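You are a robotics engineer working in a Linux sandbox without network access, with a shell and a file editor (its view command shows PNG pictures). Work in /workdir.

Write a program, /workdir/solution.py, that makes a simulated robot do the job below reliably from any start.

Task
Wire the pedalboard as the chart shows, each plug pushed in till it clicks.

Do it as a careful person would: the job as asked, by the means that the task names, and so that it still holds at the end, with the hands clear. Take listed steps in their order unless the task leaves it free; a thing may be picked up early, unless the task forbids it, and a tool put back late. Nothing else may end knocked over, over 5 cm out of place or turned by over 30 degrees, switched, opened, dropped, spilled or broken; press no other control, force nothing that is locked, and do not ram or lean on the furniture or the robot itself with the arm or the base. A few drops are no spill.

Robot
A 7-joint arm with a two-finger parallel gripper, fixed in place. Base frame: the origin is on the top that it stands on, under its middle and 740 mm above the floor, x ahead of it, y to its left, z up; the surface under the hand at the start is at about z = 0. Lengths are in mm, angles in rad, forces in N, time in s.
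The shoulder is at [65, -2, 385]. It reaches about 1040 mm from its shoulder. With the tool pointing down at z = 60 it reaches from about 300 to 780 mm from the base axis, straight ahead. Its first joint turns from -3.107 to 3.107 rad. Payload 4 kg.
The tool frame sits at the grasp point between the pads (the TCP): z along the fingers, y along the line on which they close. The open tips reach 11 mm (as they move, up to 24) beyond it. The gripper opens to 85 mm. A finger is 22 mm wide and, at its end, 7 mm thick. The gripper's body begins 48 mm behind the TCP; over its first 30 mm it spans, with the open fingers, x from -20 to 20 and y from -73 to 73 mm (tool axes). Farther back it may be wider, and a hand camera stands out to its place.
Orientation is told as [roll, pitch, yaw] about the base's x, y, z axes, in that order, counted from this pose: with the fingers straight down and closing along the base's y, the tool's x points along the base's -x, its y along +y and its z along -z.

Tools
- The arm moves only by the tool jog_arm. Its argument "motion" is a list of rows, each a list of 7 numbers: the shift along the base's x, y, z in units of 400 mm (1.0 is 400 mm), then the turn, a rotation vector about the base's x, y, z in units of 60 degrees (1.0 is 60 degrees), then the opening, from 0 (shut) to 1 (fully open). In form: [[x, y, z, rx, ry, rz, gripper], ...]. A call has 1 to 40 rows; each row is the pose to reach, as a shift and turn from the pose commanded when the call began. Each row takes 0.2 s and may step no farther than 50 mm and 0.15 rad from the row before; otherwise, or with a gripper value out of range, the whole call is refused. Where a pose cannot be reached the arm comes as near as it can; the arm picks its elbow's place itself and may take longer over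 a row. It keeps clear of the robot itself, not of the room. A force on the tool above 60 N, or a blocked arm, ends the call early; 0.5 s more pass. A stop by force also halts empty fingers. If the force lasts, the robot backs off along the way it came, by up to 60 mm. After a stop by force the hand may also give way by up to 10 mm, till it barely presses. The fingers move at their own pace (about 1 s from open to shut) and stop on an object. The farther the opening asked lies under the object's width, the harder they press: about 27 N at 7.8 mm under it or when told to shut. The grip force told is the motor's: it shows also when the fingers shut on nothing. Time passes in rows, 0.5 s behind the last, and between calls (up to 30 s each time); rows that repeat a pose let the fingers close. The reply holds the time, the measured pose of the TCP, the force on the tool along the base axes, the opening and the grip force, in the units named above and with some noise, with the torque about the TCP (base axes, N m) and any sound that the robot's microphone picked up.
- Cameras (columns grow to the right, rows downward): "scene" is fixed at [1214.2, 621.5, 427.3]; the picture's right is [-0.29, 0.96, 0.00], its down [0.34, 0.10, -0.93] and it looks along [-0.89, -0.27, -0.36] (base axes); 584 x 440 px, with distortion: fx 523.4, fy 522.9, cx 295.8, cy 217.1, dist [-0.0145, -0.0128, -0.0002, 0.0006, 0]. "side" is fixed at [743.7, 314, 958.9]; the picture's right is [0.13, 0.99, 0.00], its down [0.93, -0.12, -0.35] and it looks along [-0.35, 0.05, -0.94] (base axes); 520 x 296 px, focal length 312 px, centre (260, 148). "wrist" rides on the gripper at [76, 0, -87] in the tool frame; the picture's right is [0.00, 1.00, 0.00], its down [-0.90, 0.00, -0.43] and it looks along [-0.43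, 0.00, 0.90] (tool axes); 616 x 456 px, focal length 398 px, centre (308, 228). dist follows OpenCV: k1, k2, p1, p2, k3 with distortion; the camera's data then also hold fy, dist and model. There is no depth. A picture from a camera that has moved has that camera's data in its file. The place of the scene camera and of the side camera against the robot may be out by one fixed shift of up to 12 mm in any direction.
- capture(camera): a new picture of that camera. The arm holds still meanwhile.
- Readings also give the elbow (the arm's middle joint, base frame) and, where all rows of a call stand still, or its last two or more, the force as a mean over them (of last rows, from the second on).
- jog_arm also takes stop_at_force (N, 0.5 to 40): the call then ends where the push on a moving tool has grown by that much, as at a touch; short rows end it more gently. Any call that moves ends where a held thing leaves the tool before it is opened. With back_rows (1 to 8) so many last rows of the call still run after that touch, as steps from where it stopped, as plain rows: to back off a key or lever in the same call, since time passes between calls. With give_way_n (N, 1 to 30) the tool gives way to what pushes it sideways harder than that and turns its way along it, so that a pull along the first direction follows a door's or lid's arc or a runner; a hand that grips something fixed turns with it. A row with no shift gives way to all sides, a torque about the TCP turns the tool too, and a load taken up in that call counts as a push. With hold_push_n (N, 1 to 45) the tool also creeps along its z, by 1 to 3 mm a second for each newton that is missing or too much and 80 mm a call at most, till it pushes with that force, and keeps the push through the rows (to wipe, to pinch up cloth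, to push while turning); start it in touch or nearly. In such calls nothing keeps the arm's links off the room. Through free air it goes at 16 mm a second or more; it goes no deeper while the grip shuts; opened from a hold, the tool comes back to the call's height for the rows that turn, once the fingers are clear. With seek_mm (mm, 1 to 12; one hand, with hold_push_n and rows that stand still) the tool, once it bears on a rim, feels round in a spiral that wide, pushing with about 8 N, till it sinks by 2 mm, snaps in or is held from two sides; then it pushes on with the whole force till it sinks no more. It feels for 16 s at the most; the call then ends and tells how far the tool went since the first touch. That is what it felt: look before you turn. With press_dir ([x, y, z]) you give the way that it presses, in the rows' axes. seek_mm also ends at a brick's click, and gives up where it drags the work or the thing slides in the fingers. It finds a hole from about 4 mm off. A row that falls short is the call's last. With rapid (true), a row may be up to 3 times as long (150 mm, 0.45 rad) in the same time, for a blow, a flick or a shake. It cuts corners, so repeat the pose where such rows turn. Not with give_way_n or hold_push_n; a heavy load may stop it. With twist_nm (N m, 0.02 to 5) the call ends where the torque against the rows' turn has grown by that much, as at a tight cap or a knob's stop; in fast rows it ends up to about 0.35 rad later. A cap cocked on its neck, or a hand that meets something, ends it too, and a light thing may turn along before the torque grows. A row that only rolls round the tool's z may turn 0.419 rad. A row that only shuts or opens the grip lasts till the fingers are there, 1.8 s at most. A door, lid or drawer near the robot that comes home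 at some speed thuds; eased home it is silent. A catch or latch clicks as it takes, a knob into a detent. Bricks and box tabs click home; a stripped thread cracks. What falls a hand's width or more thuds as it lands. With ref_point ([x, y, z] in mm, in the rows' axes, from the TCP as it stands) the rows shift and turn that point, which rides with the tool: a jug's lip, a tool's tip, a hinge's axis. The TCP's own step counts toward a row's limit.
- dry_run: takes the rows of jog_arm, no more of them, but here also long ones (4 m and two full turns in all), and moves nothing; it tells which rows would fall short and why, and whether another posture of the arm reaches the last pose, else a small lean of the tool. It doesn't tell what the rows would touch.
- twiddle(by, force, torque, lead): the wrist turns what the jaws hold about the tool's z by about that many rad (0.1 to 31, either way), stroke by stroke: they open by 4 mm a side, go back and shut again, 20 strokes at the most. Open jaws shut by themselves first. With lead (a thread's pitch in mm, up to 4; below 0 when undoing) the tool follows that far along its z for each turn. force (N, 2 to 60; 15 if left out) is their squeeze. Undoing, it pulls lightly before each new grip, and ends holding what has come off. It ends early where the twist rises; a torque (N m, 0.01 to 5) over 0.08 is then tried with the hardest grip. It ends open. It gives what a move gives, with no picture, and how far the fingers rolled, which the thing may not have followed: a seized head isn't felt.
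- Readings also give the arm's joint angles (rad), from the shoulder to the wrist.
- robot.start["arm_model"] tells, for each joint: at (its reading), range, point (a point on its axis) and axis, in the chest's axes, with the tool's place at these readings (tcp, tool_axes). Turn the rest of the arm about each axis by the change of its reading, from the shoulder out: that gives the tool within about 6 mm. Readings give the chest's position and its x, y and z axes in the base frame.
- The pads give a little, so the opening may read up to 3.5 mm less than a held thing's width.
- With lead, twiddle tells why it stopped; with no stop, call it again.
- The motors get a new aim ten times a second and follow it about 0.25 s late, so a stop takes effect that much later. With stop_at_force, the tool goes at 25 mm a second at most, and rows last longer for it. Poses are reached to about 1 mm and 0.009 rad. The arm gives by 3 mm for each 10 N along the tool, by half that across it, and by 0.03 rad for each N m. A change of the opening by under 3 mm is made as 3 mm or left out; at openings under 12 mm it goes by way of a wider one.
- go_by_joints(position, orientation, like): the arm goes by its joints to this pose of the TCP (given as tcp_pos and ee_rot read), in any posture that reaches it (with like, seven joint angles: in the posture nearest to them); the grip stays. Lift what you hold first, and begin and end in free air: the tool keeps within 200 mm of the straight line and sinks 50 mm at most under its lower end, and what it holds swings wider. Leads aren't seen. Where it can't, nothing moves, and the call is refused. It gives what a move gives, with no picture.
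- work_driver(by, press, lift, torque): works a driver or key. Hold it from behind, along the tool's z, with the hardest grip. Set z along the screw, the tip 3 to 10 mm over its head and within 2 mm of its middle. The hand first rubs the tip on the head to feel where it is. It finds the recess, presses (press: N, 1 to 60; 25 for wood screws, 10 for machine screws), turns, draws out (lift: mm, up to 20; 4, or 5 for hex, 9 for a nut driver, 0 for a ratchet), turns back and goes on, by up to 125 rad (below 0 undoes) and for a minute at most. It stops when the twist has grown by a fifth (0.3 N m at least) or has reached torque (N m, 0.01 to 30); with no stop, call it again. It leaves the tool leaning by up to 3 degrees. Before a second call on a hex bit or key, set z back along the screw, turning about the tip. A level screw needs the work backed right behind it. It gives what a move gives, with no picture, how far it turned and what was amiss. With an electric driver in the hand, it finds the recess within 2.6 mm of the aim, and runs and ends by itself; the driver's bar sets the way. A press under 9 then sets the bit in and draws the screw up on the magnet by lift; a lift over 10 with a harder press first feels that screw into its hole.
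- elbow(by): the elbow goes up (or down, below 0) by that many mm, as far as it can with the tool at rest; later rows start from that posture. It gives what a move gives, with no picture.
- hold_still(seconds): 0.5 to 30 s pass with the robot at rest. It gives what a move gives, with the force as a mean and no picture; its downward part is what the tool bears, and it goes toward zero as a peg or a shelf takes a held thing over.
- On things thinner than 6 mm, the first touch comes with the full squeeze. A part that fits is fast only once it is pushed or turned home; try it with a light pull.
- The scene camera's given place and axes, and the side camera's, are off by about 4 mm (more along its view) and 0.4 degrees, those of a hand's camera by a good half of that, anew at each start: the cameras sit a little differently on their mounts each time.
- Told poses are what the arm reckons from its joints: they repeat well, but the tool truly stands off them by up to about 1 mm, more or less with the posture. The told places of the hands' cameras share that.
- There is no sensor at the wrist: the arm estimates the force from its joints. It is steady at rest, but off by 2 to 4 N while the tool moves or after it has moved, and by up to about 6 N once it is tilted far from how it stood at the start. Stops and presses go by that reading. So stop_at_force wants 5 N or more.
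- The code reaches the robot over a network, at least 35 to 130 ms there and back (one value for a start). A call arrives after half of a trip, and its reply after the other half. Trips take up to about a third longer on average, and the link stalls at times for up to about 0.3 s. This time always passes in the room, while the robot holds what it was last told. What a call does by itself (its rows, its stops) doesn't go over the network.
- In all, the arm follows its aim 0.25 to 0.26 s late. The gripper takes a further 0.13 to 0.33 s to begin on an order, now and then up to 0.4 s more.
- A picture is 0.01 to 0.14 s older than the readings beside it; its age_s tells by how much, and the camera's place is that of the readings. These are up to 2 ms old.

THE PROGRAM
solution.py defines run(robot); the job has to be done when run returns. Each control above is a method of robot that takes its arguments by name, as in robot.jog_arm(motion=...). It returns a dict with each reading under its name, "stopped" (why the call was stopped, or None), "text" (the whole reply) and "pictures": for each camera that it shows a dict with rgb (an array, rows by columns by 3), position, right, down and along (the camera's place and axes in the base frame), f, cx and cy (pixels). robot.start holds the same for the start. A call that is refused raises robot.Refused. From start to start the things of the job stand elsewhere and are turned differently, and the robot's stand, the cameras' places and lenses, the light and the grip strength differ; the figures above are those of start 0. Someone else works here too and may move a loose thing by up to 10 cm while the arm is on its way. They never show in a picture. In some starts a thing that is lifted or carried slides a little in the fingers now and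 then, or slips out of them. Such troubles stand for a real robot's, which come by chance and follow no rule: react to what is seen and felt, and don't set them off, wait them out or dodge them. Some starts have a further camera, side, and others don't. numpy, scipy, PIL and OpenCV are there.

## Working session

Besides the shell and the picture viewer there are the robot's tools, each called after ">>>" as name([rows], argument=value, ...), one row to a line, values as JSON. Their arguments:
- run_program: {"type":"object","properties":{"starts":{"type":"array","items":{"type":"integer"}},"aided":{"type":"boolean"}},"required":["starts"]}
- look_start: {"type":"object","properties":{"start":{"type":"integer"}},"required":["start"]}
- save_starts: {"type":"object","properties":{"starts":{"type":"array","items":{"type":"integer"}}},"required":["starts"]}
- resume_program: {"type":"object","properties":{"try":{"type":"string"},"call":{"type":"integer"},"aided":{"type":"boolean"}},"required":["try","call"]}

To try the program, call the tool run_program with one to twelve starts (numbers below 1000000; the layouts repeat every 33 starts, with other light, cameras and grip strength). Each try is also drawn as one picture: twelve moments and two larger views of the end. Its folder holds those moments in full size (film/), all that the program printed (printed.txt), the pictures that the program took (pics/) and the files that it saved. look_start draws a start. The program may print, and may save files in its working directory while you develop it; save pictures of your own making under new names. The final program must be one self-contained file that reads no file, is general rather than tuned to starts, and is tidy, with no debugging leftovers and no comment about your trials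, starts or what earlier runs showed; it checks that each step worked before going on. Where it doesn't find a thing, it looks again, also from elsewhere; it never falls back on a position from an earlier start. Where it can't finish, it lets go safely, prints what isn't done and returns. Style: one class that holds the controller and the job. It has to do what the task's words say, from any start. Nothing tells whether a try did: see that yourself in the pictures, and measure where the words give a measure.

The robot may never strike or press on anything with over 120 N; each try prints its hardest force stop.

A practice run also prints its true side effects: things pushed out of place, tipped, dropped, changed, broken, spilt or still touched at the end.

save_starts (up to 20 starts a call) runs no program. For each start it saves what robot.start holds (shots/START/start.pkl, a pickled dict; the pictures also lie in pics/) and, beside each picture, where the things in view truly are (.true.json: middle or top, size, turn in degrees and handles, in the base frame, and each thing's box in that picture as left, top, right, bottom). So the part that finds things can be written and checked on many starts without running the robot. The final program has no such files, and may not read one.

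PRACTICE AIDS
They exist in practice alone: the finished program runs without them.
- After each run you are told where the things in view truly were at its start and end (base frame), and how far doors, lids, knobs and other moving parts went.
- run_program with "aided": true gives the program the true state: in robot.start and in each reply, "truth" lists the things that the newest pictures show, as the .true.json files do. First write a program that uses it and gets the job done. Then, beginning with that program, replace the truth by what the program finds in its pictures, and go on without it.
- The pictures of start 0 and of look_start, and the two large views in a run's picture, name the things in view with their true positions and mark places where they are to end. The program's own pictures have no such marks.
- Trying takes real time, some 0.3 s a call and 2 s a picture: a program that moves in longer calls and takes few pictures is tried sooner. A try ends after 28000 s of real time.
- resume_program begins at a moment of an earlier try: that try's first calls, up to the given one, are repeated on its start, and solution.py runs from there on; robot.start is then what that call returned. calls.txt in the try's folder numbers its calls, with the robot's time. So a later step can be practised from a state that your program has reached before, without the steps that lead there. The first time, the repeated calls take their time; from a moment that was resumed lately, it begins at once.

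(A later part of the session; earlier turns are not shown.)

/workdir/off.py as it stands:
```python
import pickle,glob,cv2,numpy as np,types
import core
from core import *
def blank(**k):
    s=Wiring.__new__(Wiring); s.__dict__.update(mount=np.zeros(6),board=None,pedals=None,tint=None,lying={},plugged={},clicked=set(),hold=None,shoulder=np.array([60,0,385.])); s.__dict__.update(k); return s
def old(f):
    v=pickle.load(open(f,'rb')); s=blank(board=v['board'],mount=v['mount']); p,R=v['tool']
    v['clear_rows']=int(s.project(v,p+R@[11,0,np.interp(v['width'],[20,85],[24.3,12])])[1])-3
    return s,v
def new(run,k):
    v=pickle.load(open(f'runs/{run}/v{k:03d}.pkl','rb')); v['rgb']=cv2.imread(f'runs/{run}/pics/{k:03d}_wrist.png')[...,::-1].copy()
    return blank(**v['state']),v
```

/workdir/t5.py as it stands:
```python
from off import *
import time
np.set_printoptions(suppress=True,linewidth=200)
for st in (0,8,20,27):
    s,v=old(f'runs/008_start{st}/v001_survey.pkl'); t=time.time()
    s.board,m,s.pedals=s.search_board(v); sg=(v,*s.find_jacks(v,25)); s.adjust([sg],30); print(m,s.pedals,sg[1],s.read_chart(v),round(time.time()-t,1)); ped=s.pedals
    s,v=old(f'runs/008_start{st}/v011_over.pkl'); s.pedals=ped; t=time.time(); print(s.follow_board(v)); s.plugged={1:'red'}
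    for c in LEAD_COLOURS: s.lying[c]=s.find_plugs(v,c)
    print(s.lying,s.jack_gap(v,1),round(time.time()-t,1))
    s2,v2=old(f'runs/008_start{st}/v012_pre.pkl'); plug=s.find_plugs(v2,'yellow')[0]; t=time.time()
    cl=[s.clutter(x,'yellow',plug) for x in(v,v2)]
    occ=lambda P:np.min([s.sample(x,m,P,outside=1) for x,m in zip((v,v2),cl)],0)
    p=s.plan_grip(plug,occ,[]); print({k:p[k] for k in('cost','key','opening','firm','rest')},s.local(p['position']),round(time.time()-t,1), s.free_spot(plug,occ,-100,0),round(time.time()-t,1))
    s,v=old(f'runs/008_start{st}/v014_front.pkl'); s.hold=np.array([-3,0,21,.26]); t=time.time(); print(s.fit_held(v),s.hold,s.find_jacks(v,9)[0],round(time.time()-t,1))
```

```bash
cd /workdir && wc -l core.py dev.py off.py t5.py && sed -n 1,420p core.py
```

```text
  935 core.py
   78 dev.py
   12 off.py
   14 t5.py
 1039 total
"""Wires a pedalboard as its chart shows, guided by the wrist camera.

Lengths are in mm and angles in rad. The board frame (u, n, z) has its origin on the table under
the middle of the pedals' front faces: u runs along the row of pedals and n into the jacks.
A plug's own axis counts from the middle of its barrel towards the tip of its pin.
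"""
import itertools

import cv2
import numpy as np
from scipy.optimize import least_squares
from scipy.spatial.transform import Rotation

UP = np.array([0., 0., 1.])
AHEAD = np.array([0., 1., 0.])
DEG = np.pi / 180

# The arm and the hand (tool frame).
TOOL_DOWN = np.diag([-1., 1., -1.])
WRIST = np.array([0., 0., -309.5])
CAMERA = np.array([76., 0., -87.])
WRIST_REACH = (265., 714.)
TIPS = 24.3
OPEN = 85.

# The pedals and the leads.
SLOTS = (np.arange(6) - 2.5) * 82
JACKS = (SLOTS[:, None] + [-18, 18]).ravel()
JACK_Z = 44.
PIN = 30.
TIP = 49.
LYING_Z = 7.
PEDAL_HUES = {'red': (-14, 12, .55), 'orange': (18, 38, .62), 'green': (105, 170, .33),
              'blue': (192, 232, .38), 'purple': (248, 300, .3)}
PEDAL_COLOURS = (*PEDAL_HUES, 'white')
LEAD_HUES = {'red': (-25, 16), 'yellow': (30, 65), 'green': (80, 175), 'blue': (190, 255)}
LEAD_COLOURS = (*LEAD_HUES, 'white')

# Grips: place on the plug, forward lean of the tool, opening, cost. Only the barrel's serve to plug in.
GRIPS = [(place, lean * DEG, opening, a + b + c)
         for place, a in ((-3, 0), (-7, .2), (1, .3), (-10, .6), (-30, 4), (34, 4.5))
         for lean, b in ((10, 0), (3, .4), (24, 3))
         for opening, c in ((23, 0), (18, .7))]
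# Ways in: where the fingers come down (along, across) before they brush hanging cords aside; cost.
ENTRIES = [(0, 0, 0)] + [(side * a, side * b, cost) for side in (-1, 1) for a, b, cost in (
    (0, 12, .6), (0, 23, 1), (0, 34, 1.5), (12, 0, 1), (23, 0, 1.6), (34, 0, 2.2))]
BRUSH_Z = 19.


def turn(vector):
    return Rotation.from_rotvec(vector).as_matrix()


def rotvec(matrix):
    return Rotation.from_matrix(matrix).as_rotvec()


def wrap(angle):
    return (angle + np.pi) % (2 * np.pi) - np.pi


def heading(angle):
    return np.stack([np.cos(angle), np.sin(angle), np.zeros_like(angle)], -1)


def unit(vector):
    return vector / np.linalg.norm(vector, axis=-1, keepdims=True)


def ramp(x, low, high):
    return np.clip((x - low) / (high - low), 0, 1)


def grid(*axes):
    return np.stack(np.meshgrid(*axes, indexing='ij'), -1).reshape(-1, len(axes)).astype(float)


def radius(place):
    """Radius of a plug at a place on its axis: pin, barrel, boot or cord."""
    return np.select([place > 19.3, place > -19, place > -35.3], [3.2, 7., 4.7 + (place + 19) * .095], 2.5)


def climb(score, starts, steps, scales):
    """Hill-climbs every row of starts; returns the rows and their scores, the best first."""
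    moves = grid(*[[0, -1, 1]] * starts.shape[1]) * steps
    for scale in scales:
        trials = starts[:, None] + scale * moves
        scores = score(trials.reshape(-1, starts.shape[1])).reshape(len(starts), -1)
        starts, scores = trials[np.arange(len(starts)), scores.argmax(1)], scores.max(1)
    order = np.argsort(-scores)
    return starts[order], scores[order]


class Wiring:
    """The controller and the job."""

    def __init__(self, robot):
        self.robot = robot
        self.reply = robot.start
        self.aim = self.pose()
        self.opening = OPEN
        self.shoulder = np.array(robot.start['chest position']) + [robot.start['arm_model']['point'][0][0], 0, 0]
        self.mount = np.zeros(6)    # shift and turn of the wrist camera from its told place
        self.board = None           # x, y and yaw of the board frame
        self.pedals = None          # colour of each pedal, from the left
        self.tint = None            # colour cast of the bare table
        self.heard = []
        self.lying = {}             # lead colour: its loose plugs as last seen, rows of u, n, z, heading
        self.plugged = {}           # jack: colour of the plug whose pin is in it
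        self.clicked = set()
        self.hold = None            # the held plug in the tool frame: x, y, z of its barrel, and its tilt

    # ---- Frames and motion

    def world(self, points, board=None):
        x, y, yaw = self.board if board is None else board
        return np.asarray(points, float) @ turn(UP * yaw).T + [x, y, 0]

    def local(self, points):
        x, y, yaw = self.board
        return (np.asarray(points, float) - [x, y, 0]) @ turn(UP * yaw)

    def pose(self):
        attitude = Rotation.from_euler('xyz', self.reply['ee_rot']).as_matrix() @ TOOL_DOWN
        return np.array(self.reply['tcp_pos'], float), attitude

    def note(self, reply):
        if 'tcp_pos' in reply:
            self.reply = reply
        if reply.get('heard'):
            self.heard.append(str(reply['heard']))
        return reply

    def jog(self, steps, **options):
        """Sends (shift, turn, opening) steps, counted from the commanded pose; False if they were stopped."""
        rows = [[*map(float, shift / 400), *map(float, spin / (60 * DEG)), float(opening / OPEN)]
                for shift, spin, opening in steps]
        self.opening = steps[-1][2]
        return not self.note(self.robot.jog_arm(motion=rows, **options))['stopped']

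    def nudge(self, shift, step, **options):
        count = int(max(1, np.ceil(np.linalg.norm(shift) / step)))
        self.aim = self.aim[0] + shift, self.aim[1]
        return self.jog([(shift * (i + 1) / count, 0 * UP, self.opening) for i in range(count)], **options)

    def grip(self, opening):
        self.jog([(0 * UP, 0 * UP, opening)])

    def move(self, *legs, **options):
        """Goes along legs of (position, attitude, opening, longest step); True if it arrived."""
        path = []
        position, attitude = self.aim
        for goal, goal_attitude, opening, step in legs:
            spin = rotvec(goal_attitude @ attitude.T)
            count = int(max(1, np.ceil(np.linalg.norm(goal - position) / step), np.ceil(np.linalg.norm(spin) / .14)))
            path += [(position + (goal - position) * share, turn(spin * share) @ attitude, opening)
                     for share in np.arange(1, count + 1) / count]
            position, attitude = goal, goal_attitude
        while path:
            (start, start_attitude), steps = self.aim, []
            while path and len(steps) < 40 and np.linalg.norm(rotvec(path[0][1] @ start_attitude.T)) < 2.8:
                position, attitude, opening = path.pop(0)
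                steps.append((position - start, rotvec(attitude @ start_attitude.T), opening))
            self.aim = position, attitude
            if not self.jog(steps, **options):
                self.aim = self.pose()
                return False
        reached, reached_attitude = self.pose()
        slack, twist = reached - position, rotvec(reached_attitude @ attitude.T)
        self.aim = (position + slack * (1 - 1 / max(np.linalg.norm(slack), 1)),
                    turn(twist * (1 - .01 / max(np.linalg.norm(twist), .01))) @ attitude)
        return np.linalg.norm(slack) < 6 and np.linalg.norm(twist) < .08

    def attitude(self, point, way, lean, carried):
        """Tool attitude for a heading and a forward lean, rolled just enough to bring the point in reach."""
        ahead = heading(self.board[2] + way)
        upright = turn(np.cross(ahead, UP) * lean) @ turn(UP * (self.board[2] + way)) @ TOOL_DOWN
        rolls = np.array(sorted(range(-40, 41), key=abs)) * DEG
        attitudes = turn(rolls[:, None] * ahead) @ upright
        reach = np.linalg.norm(self.world(point) + attitudes @ (WRIST - carried) - self.shoulder, axis=1)
        return attitudes[np.argmin(abs(reach - np.clip(reach, *WRIST_REACH)))]

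    def leg(self, point, way=90 * DEG, lean=0., carried=0 * UP, opening=OPEN, step=48):
        """The leg that takes a point of the tool frame to a point of the board frame."""
        attitude = self.attitude(point, way, lean, carried)
        return self.world(point) - attitude @ carried, attitude, opening, step

    def travel(self, leg):
        """Goes through free air, by way of another posture where the straight way is barred."""
        if self.move(leg):
            return
        try:
            angles = Rotation.from_matrix(leg[1] @ TOOL_DOWN).as_euler('xyz')
            self.note(self.robot.go_by_joints(position=leg[0].tolist(), orientation=angles.tolist()))
            self.aim = self.pose()
        except self.robot.Refused:
            pass

    def withdraw(self):
        """Draws the fingers up out of the cords, and shakes off one that clings."""
        for sway in (0, 12, -24, 12):
            position, attitude = self.aim
            back = attitude[:, 2] / attitude[2, 2]
            goal = position + sway * attitude[:, 1] + back * max(122 - position[2], 0)
            if self.move((goal, attitude, self.opening, 8), stop_at_force=9):
                return True
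            self.nudge(-8 * UP * (self.aim[0][2] > 60), 8)
            self.grip(self.opening + 6)
        return False

    # ---- Cameras

    def look(self):
        view = dict(self.note(self.robot.capture(camera='wrist'))['pictures']['wrist'], tool=self.pose())
        position, attitude = view['tool']
        tips = np.interp(self.reply['grip_width'], [20, OPEN], [TIPS, 12])
        view['clear_rows'] = int(self.project(view, position + attitude @ [11, 0, tips])[1]) - 3
        return view

    def frame(self, view, mount=None):
        centre, axes = np.array(view['position']), np.array([view['right'], view['down'], view['along']])
        if 'tool' not in view:
            return centre, axes
        mount = self.mount if mount is None else mount
        return centre + mount[:3] @ axes, turn(mount[3:]) @ axes

    def project(self, view, points, mount=None):
        centre, axes = self.frame(view, mount)
        rays = (points - centre) @ axes.T
        depth = np.maximum(rays[..., 2], 1.)
        x, y = rays[..., 0] / depth, rays[..., 1] / depth
        if 'dist' in view:
            k1, k2, p1, p2, k3 = view['dist']
            r = np.minimum(x * x + y * y, 1.5)
            x, y = x * k + 2 * p1 * x * y + p2 * (r + 2 * x * x), y * k + 2 * p2 * x * y + p1 * (r + 2 * y * y)
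        return np.stack([view['cx'] + view['f'] * x, view['cy'] + view.get('fy', view['f']) * y], -1)

    def sample(self, view, image, points, mode=cv2.INTER_LINEAR, outside=0):
        """The image's values at a table of points of the base frame."""
        pixels = self.project(view, points).astype(np.float32)
        return np.concatenate([cv2.remap(image, part[..., 0], part[..., 1], mode, borderValue=outside)
                               for part in np.array_split(pixels, len(pixels) // 30000 + 1)])

    def in_sight(self, view, points):
        pixels = self.project(view, points)
        return ((pixels > 1) & (pixels < [view['rgb'].shape[1] - 2, view['clear_rows']])).all(-1)

    # ---- The board and the chart

    def paints(self, view):
        """Labels each pixel: 0 nothing, then the pedal colours in their order, then 7 for dark."""
        if 'paints' not in view:
            hue, saturation, value = cv2.split(cv2.cvtColor(view['rgb'].astype(np.float32) / 255, cv2.COLOR_RGB2HSV))
            value = value / np.percentile(value, 90)
            labels = np.zeros(hue.shape, np.uint8)
            labels[value < .4] = 7
            labels[(saturation < .25) & (value > .7)] = 6
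            for k, (low, high, least) in enumerate(PEDAL_HUES.values()):
                labels[((hue - low) % 360 < high - low) & (saturation > least) & (value > (.45 if k < 2 else .25))] = k + 1
            view['paints'] = labels
        return view['paints']

    def pedal_shares(self, view, boards, spots):
        """For each board pose and pedal, the share of the given spots that shows each label."""
        u, n, z = (np.array(spots, float) + SLOTS[:, None, None] * [1, 0, 0]).reshape(-1, 3).T
        x, y, yaw = boards.T[..., None]
        points = np.stack(np.broadcast_arrays(x + np.cos(yaw) * u - np.sin(yaw) * n,
                                              y + np.sin(yaw) * u + np.cos(yaw) * n, z), -1)
        labels = self.sample(view, self.paints(view), points, cv2.INTER_NEAREST).reshape(len(boards), len(SLOTS), -1)
        return np.stack([(labels == k).mean(-1) for k in range(1, 8)], -1)

    def search_board(self, view):
        """Finds six pedals of different colours on a dark plank; returns the pose, its merit and the colours."""
        def merit(boards, body, plank):
            return (self.pedal_shares(view, boards, body)[..., :6].max(1).sum(-1)
                    + .5 * self.pedal_shares(view, boards, plank)[..., 6].sum(-1))

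        labels = self.paints(view)
        coloured = cv2.dilate(((labels > 0) & (labels < 6)).astype(np.uint8), np.ones((9, 9), np.uint8))
        places = grid(np.arange(-900, 1000, 14), np.arange(-950, 950, 14), [50])
        places = places[(self.sample(view, coloured, places[:, None], cv2.INTER_NEAREST)[:, 0] > 0)
                        & (np.hypot(*places[:, :2].T) < 1000)]
        boards = (places[:, None] * [1, 1, 0] + np.arange(0, 360, 4)[:, None] * DEG * UP).reshape(-1, 3)
        to_camera = view['position'][:2] - boards[:, :2]
        boards = boards[to_camera[:, 0] * np.sin(boards[:, 2]) > to_camera[:, 1] * np.cos(boards[:, 2])]
        if not len(boards):
            return None, 0, None
        rough = np.concatenate([merit(part, [(0, 0, 36), (0, 40, 74), (0, 85, 74)], [(0, 0, 14)])
                                for part in np.array_split(boards, len(boards) // 20000 + 1)])
        body = np.r_[grid([-29, 0, 29], [0], [31, 45]), grid([-28, 28], [6, 45, 75, 108], [74])]
        boards, merits = climb(lambda trials: merit(trials, body, grid([-35, 0, 35], [0], [10, 20])),
                               boards[np.argsort(-rough)[:40]], [1, 1, .004], (8, 5, 3, 2, 1))
        return boards[0], merits[0], self.pedal_shares(view, boards[:1], body)[0, :, :6].argmax(1)

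    def find_jacks(self, view, reach):
        """The empty jacks that show within reach of where they are expected: their numbers and pixels."""
        us = np.arange(-240 - reach, 240 + reach, .5)
        zs = np.arange(JACK_Z - 12 - reach, JACK_Z + 12 + reach, .5)
        face = self.world(np.stack(np.broadcast_arrays(us[None], 0., zs[:, None]), -1))
        pale = np.log(self.sample(view, view['rgb'].min(-1).astype(np.float32), face, cv2.INTER_CUBIC).clip(0) + 25)
        x, y = np.meshgrid(*[np.arange(-18, 19) / 2] * 2)
        r, angle = np.hypot(x, y), np.arctan2(y, x)

        def mean(weights):
            return cv2.filter2D(pale, -1, (weights / weights.sum()).astype(np.float32))

        def summit(before, at, after):
            return .25 * (before - after) / (before - 2 * at + after - 1e-9)

        band = np.clip(1.6 - abs(r - 5.5), 0, 1)
        whole = np.min([mean(band * (abs(wrap(angle - k * np.pi / 4)) < .45)) for k in range(8)], 0)
        whole -= mean(np.clip(3 - r, 0, 1))
        contrast = mean(band) - mean(np.clip(3.8 - r, 0, 1))
        peaks = (contrast == cv2.dilate(contrast, np.ones((13, 13)))) & (whole > .3)
        rings = np.array([(us[j] + summit(*contrast[i, j - 1:j + 2]), zs[i] + summit(*contrast[i - 1:i + 2, j]),
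                           whole[i, j]) for i, j in np.argwhere(peaks[1:-1, 1:-1]) + 1]).reshape(-1, 3)
        best, jacks, chosen = 0, np.zeros(0, int), np.zeros(0, int)
        warps = np.linspace(-.002, .002, 5) * reach
        for (u, z, _), anchor in itertools.product(rings, JACKS):
            if max(abs(u - anchor), abs(z - JACK_Z)) > reach:
                continue
            for slope, stretch in itertools.product(warps, 1 + warps):
                gaps = np.hypot(rings[:, :1] - u - (JACKS - anchor) * stretch, rings[:, 1:2] - z - (JACKS - anchor) * slope)
                hits = np.nonzero(gaps.min(0) < 3.5)[0]
                merit = (rings[gaps.argmin(0)[hits], 2] * (1 - gaps.min(0)[hits] / 7)).sum()
                if merit > best:
                    best, jacks, chosen = merit, hits, gaps.argmin(0)[hits]
        return jacks, self.project(view, self.world(np.c_[rings[chosen, 0], 0 * chosen, rings[chosen, 1]]))

    def adjust(self, sightings, spread, calibrate=False):
        """Fits the board's pose, and with calibrate the camera's mount too, to (view, jacks, pixels)."""
        centres = np.c_[JACKS, 0 * JACKS, JACK_Z + 0 * JACKS]

        def misfit(x):
            mount = x[3:] if calibrate else self.mount
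            parts = [(self.project(view, self.world(centres[jacks], x[:3]), mount) - pixels).ravel() / .6
                     for view, jacks, pixels in sightings]
            return np.concatenate(parts + [(x[:3] - self.board) / [spread, spread, spread / 300],
                                           mount / [2.5, 2.5, 2.5, .005, .005, .005]])

        fit = least_squares(misfit, np.r_[self.board, self.mount] if calibrate else self.board,
                            loss='soft_l1', x_scale='jac').x
        self.board = fit[:3]
        if calibrate:
            self.mount = fit[3:]

    def front_view(self, u=0, n=-120, z=312):
        """Finds the board afresh in a picture that takes in the chart too; returns the sighting, or None."""
        self.travel(self.leg([u, n, z], lean=35 * DEG))
        view = self.look()
        board, merit, pedals = self.search_board(view)
        if merit < 5.5:
            return None
        self.board = board
        sighting = (view, *self.find_jacks(view, 25))
        self.adjust([sighting], 30)
        if len(set(pedals)) < len(SLOTS) or len(sighting[1]) < 2:
            return None
        self.pedals = pedals
        return sighting

    def find_board(self):
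        for place in ((0, -120, 312), (0, -170, 340), (-90, -120, 330), (90, -120, 330)):
            sighting = self.front_view(*place)
            if sighting:
                return sighting
        raise LookupError('the pedalboard was not found')

    def follow_board(self, view):
        """Updates the board's pose from the empty jacks in a view; False if it is not where it was."""
        spots = grid([-30, 30], [0], [31, 40, 49, 58, 67])
        seen = self.in_sight(view, self.world(spots[2] + SLOTS[:, None] * [1, 0, 0] + [30, 0, -20]))
        seen &= self.pedals < len(PEDAL_HUES)
        jacks, pixels = self.find_jacks(view, 14)
        if len(jacks):
            self.adjust([(view, jacks, pixels)], 5)
        shares = self.pedal_shares(view, self.board[None], spots)[0, np.arange(len(SLOTS)), self.pedals]
        if seen.any() and shares[seen].mean() < .4:
            return False
        for jack in jacks:
            self.plugged.pop(jack, None)
            self.clicked.discard(jack)
        return True

    def read_chart(self, view):
        """The chart's lines as pairs of pedals (from, to), told by the colours of its labels; None if unclear."""
        labels = self.paints(view).copy()
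        corners = self.project(view, self.world(grid([-300, 300], [-100, 122], [0, 74])))
        cv2.fillConvexPoly(labels, cv2.convexHull(corners.astype(np.int32)), 0)
        origin, right, behind = self.project(view, self.world([[0, 200, 130], [100, 200, 130], [0, 230, 200]]))
        to_chart = np.linalg.inv(np.c_[right - origin, behind - origin])
        columns = ([], [])
        for colour in range(len(PEDAL_HUES)):
            mask = cv2.morphologyEx((labels == colour + 1).astype(np.uint8), cv2.MORPH_OPEN, np.ones((2, 2), np.uint8))
            for outline in cv2.findContours(mask, cv2.RETR_EXTERNAL, cv2.CHAIN_APPROX_SIMPLE)[0]:
                centre, size, _ = cv2.minAreaRect(outline)
                if 70 < max(size) < 190 and 12 < min(size) < 45 and cv2.contourArea(outline) > .5 * np.prod(size):
                    across, up = to_chart @ (centre - origin)
                    columns[int(across > 0)].append((up, int(np.argmax(self.pedals == colour))))
        white = int(np.argmax(self.pedals == len(PEDAL_HUES)))
        heights = sorted(up for column in columns for up, _ in column)
        rows = [up for up, below in zip(heights, [-np.inf] + heights) if up - below > .22]
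        lines = [tuple(next((pedal for up, pedal in column if 0 <= up - row < .25), white) for column in columns)
                 for row in rows]
        sound = all(len({line[side] for line in lines}) == len(lines) for side in (0, 1))
        return lines if sound and len(lines) == len(SLOTS) - 1 else None

    def survey(self):
        """Finds the board, calibrates the wrist camera on its jacks and returns the pairs of jacks to join."""
        for camera in ('scene', 'side'):
            if self.board is None and camera in self.robot.start['pictures']:
                board, merit, _ = self.search_board(dict(self.robot.start['pictures'][camera]))
                self.board = board if merit > 4.5 else None
        if self.board is None:
            raise LookupError('the pedalboard was not found')

        def bearing(point):
            return np.arctan2(*(point - self.shoulder)[1::-1])
```

```bash
cd /workdir && cat dev.py off.py t5.py mont.py; ls runs | tail -30
```

```text
# ======== development wrapper ========
import pickle, sys, time, traceback, contextlib
class Dev(Wiring):
    def __init__(s,robot):
        super().__init__(robot); s.k=0; s.t0=time.time(); s.truth=None
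    def say(s,*a): print(f"[{s.reply['time_s']:.0f}]",*a)
    def note(s,r):
        s.k+=1
        if r.get('heard'): s.say('HEARD',r['heard'])
        if r.get('truth') and 'pictures' in r and r['pictures']: s.truth=r['truth']
        return super().note(r)
    def jog(s,steps,**o):
        ok=super().jog(steps,**o); l=s.reply; m,M=s.pose()
        if s.board is not None:
            A=turn(UP*s.board[2])
            print('    jog#%d'%s.k,len(steps),' '.join(f'{k[:4]}={v}' for k,v in o.items()),'at',s.local(m).round(1),'err',((m-s.aim[0])@A).round(1),np.degrees(np.linalg.norm(rotvec(M@s.aim[1].T))).round(1),'F',(np.array(l['contact_force'])@A).round(1),'w',l['grip_width'],'J',np.round(l['joint angles'],1).tolist(),'STOP '+l['stopped'][:70] if l['stopped'] else l['text'].split(']]')[-1][:130].replace('\n','|'))
        return ok
    def tplugs(s):
        out=[]
        for x in s.truth or []:
            if 'plug' in x['name']:
                tl=(x['tilt']-90)*DEG; d=heading(np.array((x['yaw']+90)*DEG)); sg=np.sign(d@heading(s.board[2]+np.pi/2)) or 1; d=d*sg*np.cos(tl)-UP*np.sin(tl)
                out.append((x['name'][0],s.local(np.array(x['centre'])-7*d),d@turn(UP*s.board[2])))
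        return sorted(out,key=lambda p:p[1][0])
    def look(s):
        v=super().look(); v['k']=s.k; who=sys._getframe(1).f_code.co_name
        pickle.dump(dict({k:x for k,x in v.items() if k!='rgb'},who=who,truth=s.truth,width=s.reply['grip_width'],state={k:getattr(s,k) for k in('board','mount','pedals','tint','lying','plugged','clicked','hold','shoulder')}),open(f'v{s.k:03d}.pkl','wb'))
        print('   LOOK#%d'%s.k,who,' '.join(f"{c}({p[0]:.0f},{p[1]:.0f},{p[2]:.0f};{np.degrees(np.arctan2(d[1],d[0])):.0f})" for c,p,d in s.tplugs()) if who=='overview' else '')
        return v
    def adjust(s,sg,spread,calibrate=False):
        b=s.board.copy(); super().adjust(sg,spread,calibrate); d=(s.board-b); d[:2]=(d*[1,1,0]@turn(UP*b[2]))[:2]
        print('   BOARD' if np.hypot(*d[:2])>2.5 and spread<10 else '   board',sg[-1][1].tolist(),(d*[1,1,1/DEG]).round(2),s.mount.round(3) if calibrate else '')
    def search_board(s,v): r=super().search_board(v); s.say('SEARCH',*r); return r
    def read_chart(s,v): r=super().read_chart(v); s.say('CHART',r); return r
    def follow_board(s,v):
        r=super().follow_board(v)
        if not r: s.say('BOARD LOST')
        return r
    def locate(s,c,side):
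        r=super().locate(c,side)
        if r:
            p=r[0]; T=[t for t in s.tplugs() if t[0]==c[0]]; e=''
            if T: t=min(T,key=lambda t:np.linalg.norm(t[1]-p[:3])); e=f'err {(p[:3]-t[1]).round(1)} {np.degrees(wrap(p[3]-np.arctan2(t[2][1],t[2][0]))):.0f}'
            s.say('LOCATE',c,(p*[1,1,1,1/DEG]).round(),e)
        else: s.say('LOCATE',c,'NONE')
        return r
    def plan_grip(s,*a):
        p=super().plan_grip(*a); R=p['attitude']; s.say('PLAN',p['key'],'cost %.1f'%p['cost'],'open %.0f'%p['opening'],'lean %.0f roll %.0f'%(np.degrees(np.arcsin(abs(R[2,0]))),np.degrees(np.arcsin(R[2,1]))),'firm' if p['firm'] else 'LOOSE'); return p
    def pick(s,*a):
        r=super().pick(*a)
        if not r: s.say('PICK FAILED')
        return r
    def fit_held(s,v):
        h=s.hold.copy(); r=super().fit_held(v); p,R=v['tool']; tip=s.local(p+R@(s.hold[:3]+TIP*np.array([-np.cos(s.hold[3]),0,np.sin(s.hold[3])]))); e=''
        T=s.tplugs()
        if T: t=min(T,key=lambda t:np.linalg.norm(t[1]+49*t[2]-tip)); e=(tip-t[1]-49*t[2]).round(1)
        s.say('HELD %.2f'%r,(s.hold*[1,1,1,1/DEG]).round(1),'moved',((s.hold-h)*[1,1,1,1/DEG]).round(1),'tiperr',e); return r
    def carry(s,*a):
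        r=super().carry(*a)
        if not r: s.say('CARRY FAILED')
        return r
    def push(s,d):
        s.peak=0; r=super().push(d); s.say('PUSH from %.0f peak %.0f'%(d,s.peak),'click' if r else 'NO CLICK'); return r
    def nudge(s,*a,**o):
        r=super().nudge(*a,**o); s.peak=max(getattr(s,'peak',0),np.linalg.norm(s.reply['contact_force'])); return r
    def lay_down(s,g=None): s.say('LAY',g); super().lay_down(g)
    def jack_gap(s,v,j): r=super().jack_gap(v,j); print('   gap',j,r if r is None else round(r,1)); return r
    def press_home(s,j,g): s.say('PRESS',j,g); super().press_home(j,g)
    def plug_in(s,*a): s.say('STEP',*a[:3],'real %.0f'%(time.time()-s.t0)); super().plug_in(*a)
def run(robot):
    with open('log.txt','w',buffering=1) as f, contextlib.redirect_stdout(f):
        np.set_printoptions(suppress=True,linewidth=200); d=Dev(robot)
        try: d.run()
        except Exception: traceback.print_exc(file=f)
        d.say('END',sorted(d.clicked),'real %.0f'%(time.time()-d.t0))
    print(len(d.clicked),'clicked')
import pickle,glob,cv2,numpy as np,types
import core
from core import *
def blank(**k):
    s=Wiring.__new__(Wiring); s.__dict__.update(mount=np.zeros(6),board=None,pedals=None,tint=None,lying={},plugged={},clicked=set(),hold=None,shoulder=np.array([60,0,385.])); s.__dict__.update(k); return s
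def old(f):
    v=pickle.load(open(f,'rb')); s=blank(board=v['board'],mount=v['mount']); p,R=v['tool']
    v['clear_rows']=int(s.project(v,p+R@[11,0,np.interp(v['width'],[20,85],[24.3,12])])[1])-3
    return s,v
def new(run,k):
    v=pickle.load(open(f'runs/{run}/v{k:03d}.pkl','rb')); v['rgb']=cv2.imread(f'runs/{run}/pics/{k:03d}_wrist.png')[...,::-1].copy()
    return blank(**v['state']),v
from off import *
import time
np.set_printoptions(suppress=True,linewidth=200)
for st in (0,8,20,27):
    s,v=old(f'runs/008_start{st}/v001_survey.pkl'); t=time.time()
    s.board,m,s.pedals=s.search_board(v); sg=(v,*s.find_jacks(v,25)); s.adjust([sg],30); print(m,s.pedals,sg[1],s.read_chart(v),round(time.time()-t,1)); ped=s.pedals
    s,v=old(f'runs/008_start{st}/v011_over.pkl'); s.pedals=ped; t=time.time(); print(s.follow_board(v)); s.plugged={1:'red'}
    for c in LEAD_COLOURS: s.lying[c]=s.find_plugs(v,c)
    print(s.lying,s.jack_gap(v,1),round(time.time()-t,1))
    s2,v2=old(f'runs/008_start{st}/v012_pre.pkl'); plug=s.find_plugs(v2,'yellow')[0]; t=time.time()
    cl=[s.clutter(x,'yellow',plug) for x in(v,v2)]
    occ=lambda P:np.min([s.sample(x,m,P,outside=1) for x,m in zip((v,v2),cl)],0)
    p=s.plan_grip(plug,occ,[]); print({k:p[k] for k in('cost','key','opening','firm','rest')},s.local(p['position']),round(time.time()-t,1), s.free_spot(plug,occ,-100,0),round(time.time()-t,1))
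    s,v=old(f'runs/008_start{st}/v014_front.pkl'); s.hold=np.array([-3,0,21,.26]); t=time.time(); print(s.fit_held(v),s.hold,s.find_jacks(v,9)[0],round(time.time()-t,1))
import cv2, numpy as np, sys
def mont(ims, cols, out, labels=None, size=None):
    ims=[cv2.imread(i) if isinstance(i,str) else i for i in ims]
    if size is None: size=(max(i.shape[1] for i in ims), max(i.shape[0] for i in ims))
    rows=(len(ims)+cols-1)//cols
    M=np.zeros((rows*size[1],cols*size[0],3),np.uint8)
    for k,i in enumerate(ims):
        if i.ndim==2: i=cv2.cvtColor(i,cv2.COLOR_GRAY2BGR)
        if i.shape[1]>size[0] or i.shape[0]>size[1]:
            s=min(size[0]/i.shape[1],size[1]/i.shape[0]); i=cv2.resize(i,None,fx=s,fy=s,interpolation=cv2.INTER_AREA)[:size[1],:size[0]]
        i=i.copy()
        if labels: cv2.putText(i,str(labels[k]),(5,20),0,0.6,(0,255,255),2)
        M[k//cols*size[1]:k//cols*size[1]+i.shape[0],k%cols*size[0]:k%cols*size[0]+i.shape[1]]=i
    cv2.imwrite(out,M)
003_start0
004_start0
005_start0
006_start0
007_start0
007_start20
007_start27
007_start8
008_start0
008_start20
008_start27
008_start8
009_start27
010_start27
011_start27
012_start27
```

```bash
cd /workdir && sed -n 420,700p core.py
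```

```text
        start, attitude = self.aim
        start, goal = np.r_[start[:2], max(start[2], 330)], self.world([-40, -120, 330])
        spin = wrap(self.board[2] + np.pi / 2 - self.reply['ee_rot'][2])
        spin = min((spin + k * 2 * np.pi for k in (-1, 0, 1)),
                   key=lambda angle: abs(self.reply['joint angles'][6] + angle - bearing(goal) + bearing(start)))
        self.move(*[(start + (goal - start) * min(1, i / 2), turn(UP * spin * i / 4) @ attitude, OPEN, 48)
                    for i in range(5)])

        sightings = [self.find_board()]
        lines = self.read_chart(sightings[0][0])
        for place in ((0, -150, 350), (40, -90, 340), (-40, -150, 300)):
            if lines is None:
                sighting = self.front_view(*place)
                lines = sighting and self.read_chart(sighting[0])
        if lines is None:
            raise LookupError('the chart could not be read')
        for u, n, z, lean, way in ((110, -75, 190, 5, 115), (60, -110, 130, 40, 65),
                                   (-60, -110, 130, 40, 115), (-110, -75, 190, 5, 65)):
            self.travel(self.leg([u, n, z], way * DEG, lean * DEG))
            view = self.look()
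            sightings.append((view, *self.find_jacks(view, 12)))
            self.adjust(sightings, 30, calibrate=True)
        return [tuple(sorted((2 * source + 1, 2 * sink))) for source, sink in lines]

    # ---- Seeing plugs

    def masks(self, view):
        """Soft masks of the leads' colours and of the black boots, judged against the table."""
        if 'masks' in view:
            return view['masks']
        rgb = cv2.GaussianBlur(view['rgb'].astype(np.float32), (0, 0), .7)
        log = np.log(rgb + 8)
        light = log.mean(-1)
        tint = log - light[..., None]
        table = tint[:view['clear_rows']:4, ::4].reshape(-1, 3)
        if self.tint is None:
            spots = self.world(grid(np.arange(-250, 250, 5), np.arange(-250, -20, 5), [0]))
            self.tint = np.median(self.sample(view, tint, spots[self.in_sight(view, spots)][None])[0], 0)
        tint -= np.median(np.r_[table[np.linalg.norm(table - self.tint, axis=1) < .1], [self.tint]], 0).astype(np.float32)

        def surround(image, zero, gain):
            return (cv2.medianBlur(((image - zero) * gain).clip(0, 255).astype(np.uint8), 91) / gain + zero).astype(np.float32)

        cool = tint[..., 2] - tint[..., 0]
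        cool -= surround(cool, 0, 500).clip(0, .08)
        light -= surround(light, 3.5, 100)
        vivid = ramp(np.linalg.norm(tint, axis=-1), .22, .4)
        hue = cv2.cvtColor(rgb / 255, cv2.COLOR_RGB2HSV)[..., 0]
        masks = {colour: vivid * ((hue - low) % 360 < high - low) for colour, (low, high) in LEAD_HUES.items()}
        masks['white'] = cv2.morphologyEx((1 - vivid) * ramp(cool, .035, .08) * ramp(light, -.3, -.05),
                                          cv2.MORPH_OPEN, np.ones((3, 3), np.uint8))
        masks['leads'] = np.max(list(masks.values()), 0)
        masks['black'] = (1 - vivid) * ramp(-light, .35, .7) * ramp(cool, -.05, .05)
        view['masks'] = {name: mask[:view['clear_rows']] for name, mask in masks.items()}
        return view['masks']

    def likeness(self, view, colour, plugs):
        """How well each plug (u, n, z, heading) matches the view, up to 1; other leads may cross it."""
        masks = self.masks(view)
        centre, axis = self.world(plugs[:, :3])[:, None], heading(plugs[:, 3] + self.board[2])[:, None]
        across = unit(np.cross(axis, self.frame(view)[0] - centre))
        facing = np.cross(across, axis)

        def share(name, spots, hidden=0.):
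            along, aside = spots[:, :1], spots[:, 1:]
            points = centre + along * axis + aside * across + np.sqrt((radius(along) ** 2 - aside ** 2).clip(0)) * facing
            found = self.sample(view, masks[name], points).mean(1)
            if hidden:
                found /= 1 - .8 * self.sample(view, masks['leads'] - masks[colour], points).mean(1).clip(0, hidden)
            return found

        barrel = share(colour, grid([-17.5, -12, -6, 0, 6, 12, 17.5], [-5.5, 0, 5.5]), .45)
        beside = share(colour, np.r_[grid([-15, -5, 5, 15], [-8.5, 8.5]), grid([24], [-5, 0, 5]),
                                     grid([-25], [-6.5, 6.5]), grid([-21], [0])])
        boot = share('black', grid([-21, -25, -29, -33], [-2, 0, 2]), .6)
        return (barrel - .7 * beside) * (.45 + .35 * boot + .2 * share(colour, grid([-38, -42], [0]), .6))

    def find_plugs(self, view, colour):
        """The plugs of one colour that lie on the table in a view, from the left."""
        places = grid(np.arange(-440, 440, 4), np.arange(-400, 60, 4), [LYING_Z])
        places = places[self.in_sight(view, self.world(places)) & ((places[:, 1] < -8) | (abs(places[:, 0]) > 265))]
        filled = self.sample(view, self.masks(view)[colour], self.world(places[:, None] + grid([-4, 0, 4], [-4, 0, 4], [0])))
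        places = places[filled.mean(1) > .45][:800]
        if not len(places):
            return []

        def score(trials):
            return self.likeness(view, colour, np.insert(trials, 2, LYING_Z, 1))

        trials = (places[:, None] * [1, 1, 0] + np.arange(0, 360, 12)[:, None] * DEG * UP).reshape(-1, 3)
        trials, scores = climb(score, trials[np.argsort(-score(trials))[:90]], [1, 1, .035], (2.5, 1.5, 1, .6, .4))
        camera, plugs = self.local(self.frame(view)[0]), []
        for u, n, way in trials[scores > .42]:
            raised = camera + ([u, n, LYING_Z] - camera) * (camera[2] - JACK_Z) / (camera[2] - LYING_Z)
            in_jack = any(own == colour and abs(raised[0] - JACKS[jack]) < 9 and raised[1] > -52
                          for jack, own in self.plugged.items())
            if not in_jack and all(np.hypot(u - plug[0], n - plug[1]) > 13 for plug in plugs):
                plugs.append(np.array([u, n, LYING_Z, way]))
        return sorted(plugs[:self.loose_count(colour)], key=lambda plug: plug[0])

    def loose_count(self, colour):
        return 2 - list(self.plugged.values()).count(colour)

    def overview(self, u, n=-180, z=320):
        """Looks down on the leads and the jacks, and keeps track of both."""
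        for _ in range(2):
            self.travel(self.leg([u, n, z], carried=CAMERA))
            view = self.look()
            if self.follow_board(view):
                break
            self.find_board()
        for colour in LEAD_COLOURS:
            plugs = self.find_plugs(view, colour) if self.loose_count(colour) else []
            if len(plugs) == self.loose_count(colour) or (plugs and colour not in self.lying):
                self.lying[colour] = plugs
        return view

    def locate(self, colour, side):
        """Finds the lead's leftmost (0) or rightmost (-1) loose plug; returns it with two views of it, or None."""
        def beside(plug):
            nearer = np.linalg.norm((self.world(plug[:3]) - self.shoulder)[:2]) > 520
            toward = np.sign(self.local(self.shoulder)[0] - plug[0])
            return plug[0] + 130 * (toward if nearer else -toward), min(plug[1] - 70, -160)

        places = [beside(plug) for plug in self.lying.get(colour, [])[::side or 1][:1]]
        found = []
        for place in places + [(0, -180, 400), (-170, -150), (150, -170), (0, -300, 380), (-230, -70, 300)]:
            wide = self.overview(*place)
            found = max(self.find_plugs(wide, colour), found, key=len)
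            if len(found) >= self.loose_count(colour):
                break
        if not found:
            return None
        self.lying[colour] = found
        plug = found[side]
        ends = self.world(plug[:3] + heading(plug[3]) * [[-45], [25]])
        if abs(self.local(wide['position'])[0] - plug[0]) < 80 or not self.in_sight(wide, ends).all():
            wide = self.overview(*beside(plug))
        self.travel(self.leg([plug[0], plug[1] - 42, 208], carried=CAMERA))
        top = self.look()
        near = [other for other in self.find_plugs(top, colour) if np.hypot(*(other - plug)[:2]) < 14]
        plugs, scores = climb(lambda trials: self.likeness(top, colour, trials) + self.likeness(wide, colour, trials)
                              - .01 * abs(trials[:, 2] - LYING_Z) - (trials[:, 2] < LYING_Z),
                              np.array(near + [plug]), [1, 1, 2, .035], (2, 2, 1, 1, .5, .3))
        if scores[0] < .8 or self.likeness(top, colour, plugs[:1])[0] < .3:
            return None
        return plugs[0], (wide, top)

    def jack_gap(self, view, jack):
        """How far the plug in a jack stands off its seat, or None if it doesn't show."""
        gaps = np.arange(-4, 28, .5)
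        scores = np.max([self.likeness(view, self.plugged[jack], grid([JACKS[jack] + aside], PIN - TIP - gaps, [JACK_Z], [np.pi / 2]))
                         for aside in (-1, 0, 1)], 0)
        return gaps[scores > .93 * scores.max()].mean() if scores.max() > .4 else None

    def fit_held(self, view):
        """Fits the held plug's outline to a view and updates the hold; returns the share of it that matches."""
        position, attitude = view['tool']
        image = np.sqrt(view['rgb'].astype(np.float32))
        sides = grid([-33, -31, -29, -27, -25, -17, -15.5, 10, 13, 16], [-90, 90])
        rims = [(place, angle, size) for place, size in ((-35.3, 2.5), (-19, 4.7), (19.3, 6.5)) for angle in range(-24, 25, 12)]
        place, angle, size = np.r_[np.c_[sides, radius(sides[:, 0])], rims].T[..., None]
        is_rim = np.arange(len(place)) >= len(sides)
        offsets = np.arange(-12, 12.1, .15)

        def outline(hold):
            centre, axis = position + attitude @ hold[:3], attitude @ [-np.cos(hold[3]), 0, np.sin(hold[3])]
            across = unit(np.cross(axis, self.frame(view)[0] - centre))
            points = centre + place * axis + size * (np.sin(angle * DEG) * across + np.cos(angle * DEG) * np.cross(across, axis))
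            return points, np.where(is_rim[:, None], axis, across)

        def edges(points, ways):
            profiles = self.sample(view, image, points[:, None] + offsets[:, None] * ways[:, None])
            return np.linalg.norm(cv2.GaussianBlur(np.gradient(profiles, axis=1), (0, 1), 1.6), axis=-1)

        results = []
        for tilt in (0, -.1, .1, -.22, .22):
            hold = self.hold + [0, 0, 0, tilt]
            points, ways = outline(hold)
            strength = np.sqrt(edges(points, ways)[is_rim]).reshape(3, 5, -1).mean(1)
            strength = cv2.blur(cv2.dilate(strength, np.ones((1, 9))).prod(0)[None], (9, 1))[0]
            hold[:3] += offsets[strength.argmax()] * ways[-1] @ attitude
            for reach in (2, 1, .7):
                points, ways = outline(hold)
                strength = edges(points, ways)
                near = (strength * np.exp(-.5 * (offsets / reach) ** 2)).argmax(1)[:, None] + np.arange(-4, 5)
                near = near.clip(0, len(offsets) - 1)
                peaks = np.take_along_axis(strength, near, 1) + 1e-3
                found = self.project(view, points + np.average(offsets[near], 1, peaks ** 4)[:, None] * ways)
                normals = unit(self.project(view, points + ways) - self.project(view, points))
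                weights = ramp(peaks[:, 4], .03, .15)
                fit = least_squares(lambda trial: np.r_[2 * weights * ((self.project(view, outline(trial)[0]) - found) * normals).sum(1),
                                                        (trial - self.hold) / [8, 2, 1.5, .04]],
                                    hold, loss='cauchy', x_scale=[1, 1, 1, .02])
                hold = fit.x
            match = weights * np.exp(-.5 * (fit.fun[:-4] / 2) ** 2)
            results.append(((match[is_rim].mean() + match[~is_rim].mean()) / 2 - .15 * abs(tilt), hold))
        match, self.hold = max(results, key=lambda result: result[0])
        return match

    # ---- Picking and laying down

    def clutter(self, view, colour, plug):
        """Mask of everything in a view that is not table, less the given plug."""
        masks = self.masks(view)

        def stripe(plug, start, end, size):
            axis = heading(plug[3])
            ring = grid([-1, 0, 1], [-1, 0, 1], [-1, 0, 1])
            ring = unit(ring[ring.any(1)]) * size
            points = np.concatenate([plug[:3] + axis * place + ring for place in (start, end)])
            mask = np.zeros(masks['black'].shape, np.float32)
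            return cv2.fillConvexPoly(mask, cv2.convexHull(np.rint(self.project(view, self.world(points))).astype(np.int32)), 1)

        own = np.max([stripe(plug, -17, 17, 9.5), stripe(plug, -42, 48, 6.5)], 0)
        pin = stripe(plug, 20, 48, 6.5)
        foreign = np.max([masks[other] * (1 - pin * (other == 'white')) for other in LEAD_COLOURS if other != colour], 0)
        parts = [foreign, np.maximum(masks[colour], masks['black'] * .8) * (1 - own)]
        parts += [stripe(other, 22, 46, 3.2) for plugs in self.lying.values() for other in plugs
                  if np.hypot(*(other - plug)[:2]) > 13]
        return cv2.GaussianBlur(ramp(np.max(parts, 0), .3, .8), (0, 0), 1)

    def collides(self, position, attitude, opening):
        """Whether the fingers or the hand would meet the board or a plug in a jack."""
        x, y, height = grid([-1, 0, 1], np.linspace(-1, 1, 13), np.arange(0, 100, 6)).T
        x = x * np.interp(height, [37, 45, 70, 100], [11, 14, 20, 25])
        y = y * (opening / 2 + np.interp(height, [0, 25, 45, 58, 100], [7, 14, 31, 31, 40]))
        u, n, z = self.local(position + np.c_[x, y, TIPS - height] @ attitude.T).T
        by_plug = (abs(u[:, None] - JACKS[list(self.plugged)]) < 9).any(1)
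        return ((abs(u) < 258) & (n > -2) & (z < 88) | by_plug & (n > -55) & (abs(z - JACK_Z) < 9)).any()

    def plan_grip(self, plug, occupied, failed):
        """Chooses the grip and the way in that keep the fingers clearest of other plugs and cords."""
        axis = heading(self.board[2] + plug[3])
        plans = []
        for place, lean, opening, cost in GRIPS:
            point = plug[:3] + place * heading(plug[3])
            attitude = self.attitude(point, plug[3], lean, 21 * UP)
            sink = -attitude[2, 2]

            def lowest(half_width):
                return 11 * abs(attitude[2, 0]) + (half_width + 7) * abs(attitude[2, 1])

            size = float(radius(np.array(place)))
            opening -= 2 * (7 - size) * .7
            depth = min((plug[2] - .3 - lowest(size)) / sink, 7)
            position = self.world(point) - (TIPS - depth) * attitude[:, 2]
            bite = depth + 8 * abs(np.tan(lean))
            firm = size == 7 and bite > 2.2 and lean < 20 * DEG
            cost += 4 * ramp(-bite, -4.5, 1) + 2 * (size == 7 and not firm)
            cost += 20 * self.collides(position, attitude, opening)
            reach = np.linalg.norm(position + attitude @ WRIST - self.shoulder)
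            cost += .5 * abs(reach - np.clip(reach, WRIST_REACH[0] - 5, WRIST_REACH[1] + 5))
            beside = opening / 2 + np.array([.5, 3.5, 6.5])
            pads = grid(np.linspace(-11, 11, 7), np.r_[-beside, beside], TIPS - np.array([3, 9]))
            cost += 40 * occupied(position + pads.reshape(-1, 2, 3) @ attitude.T).max(1).mean()
            column = grid(np.linspace(-13, 13, 8), np.linspace(-1, 1, 11) * (opening / 2 + 7), TIPS - np.arange(21, 52, 6))
            for along, aside, detour in ENTRIES:
                entry = along * axis + aside * np.cross(UP, axis)
                hanging = occupied(position + entry + column.reshape(-1, 6, 3) @ attitude.T).max(1).mean()
                total = cost + detour + 25 * hanging
                total += sum(.6 * (place == old[0]) + .6 * ((along, aside) == old[1:]) + ((place, along, aside) == old)
                             for old in failed)
                if detour and self.collides(position + entry + BRUSH_Z * UP, attitude, opening):
                    total += 20
                plans.append(dict(cost=total, key=(place, along, aside), position=position, attitude=attitude, entry=entry,
                                  opening=opening, firm=firm, width=2 * size, rest=lowest(opening / 2) - lowest(size)))
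        return min(plans, key=lambda plan: plan['cost'])

    def pick(self, plug, plan):
        """Takes a lying plug by the planned grip; False, with the hand withdrawn, if it isn't in the fingers."""
        position, attitude, opening = plan['position'], plan['attitude'], plan['opening']
        back = attitude[:, 2] / attitude[2, 2]

        def leg(height, entry, step):
            return position + entry + back * height, attitude, opening, step

        above = leg(122 - position[2], plan['entry'], 30)
        self.travel(above)
        self.move(above, leg(68, plan['entry'], 30))
```

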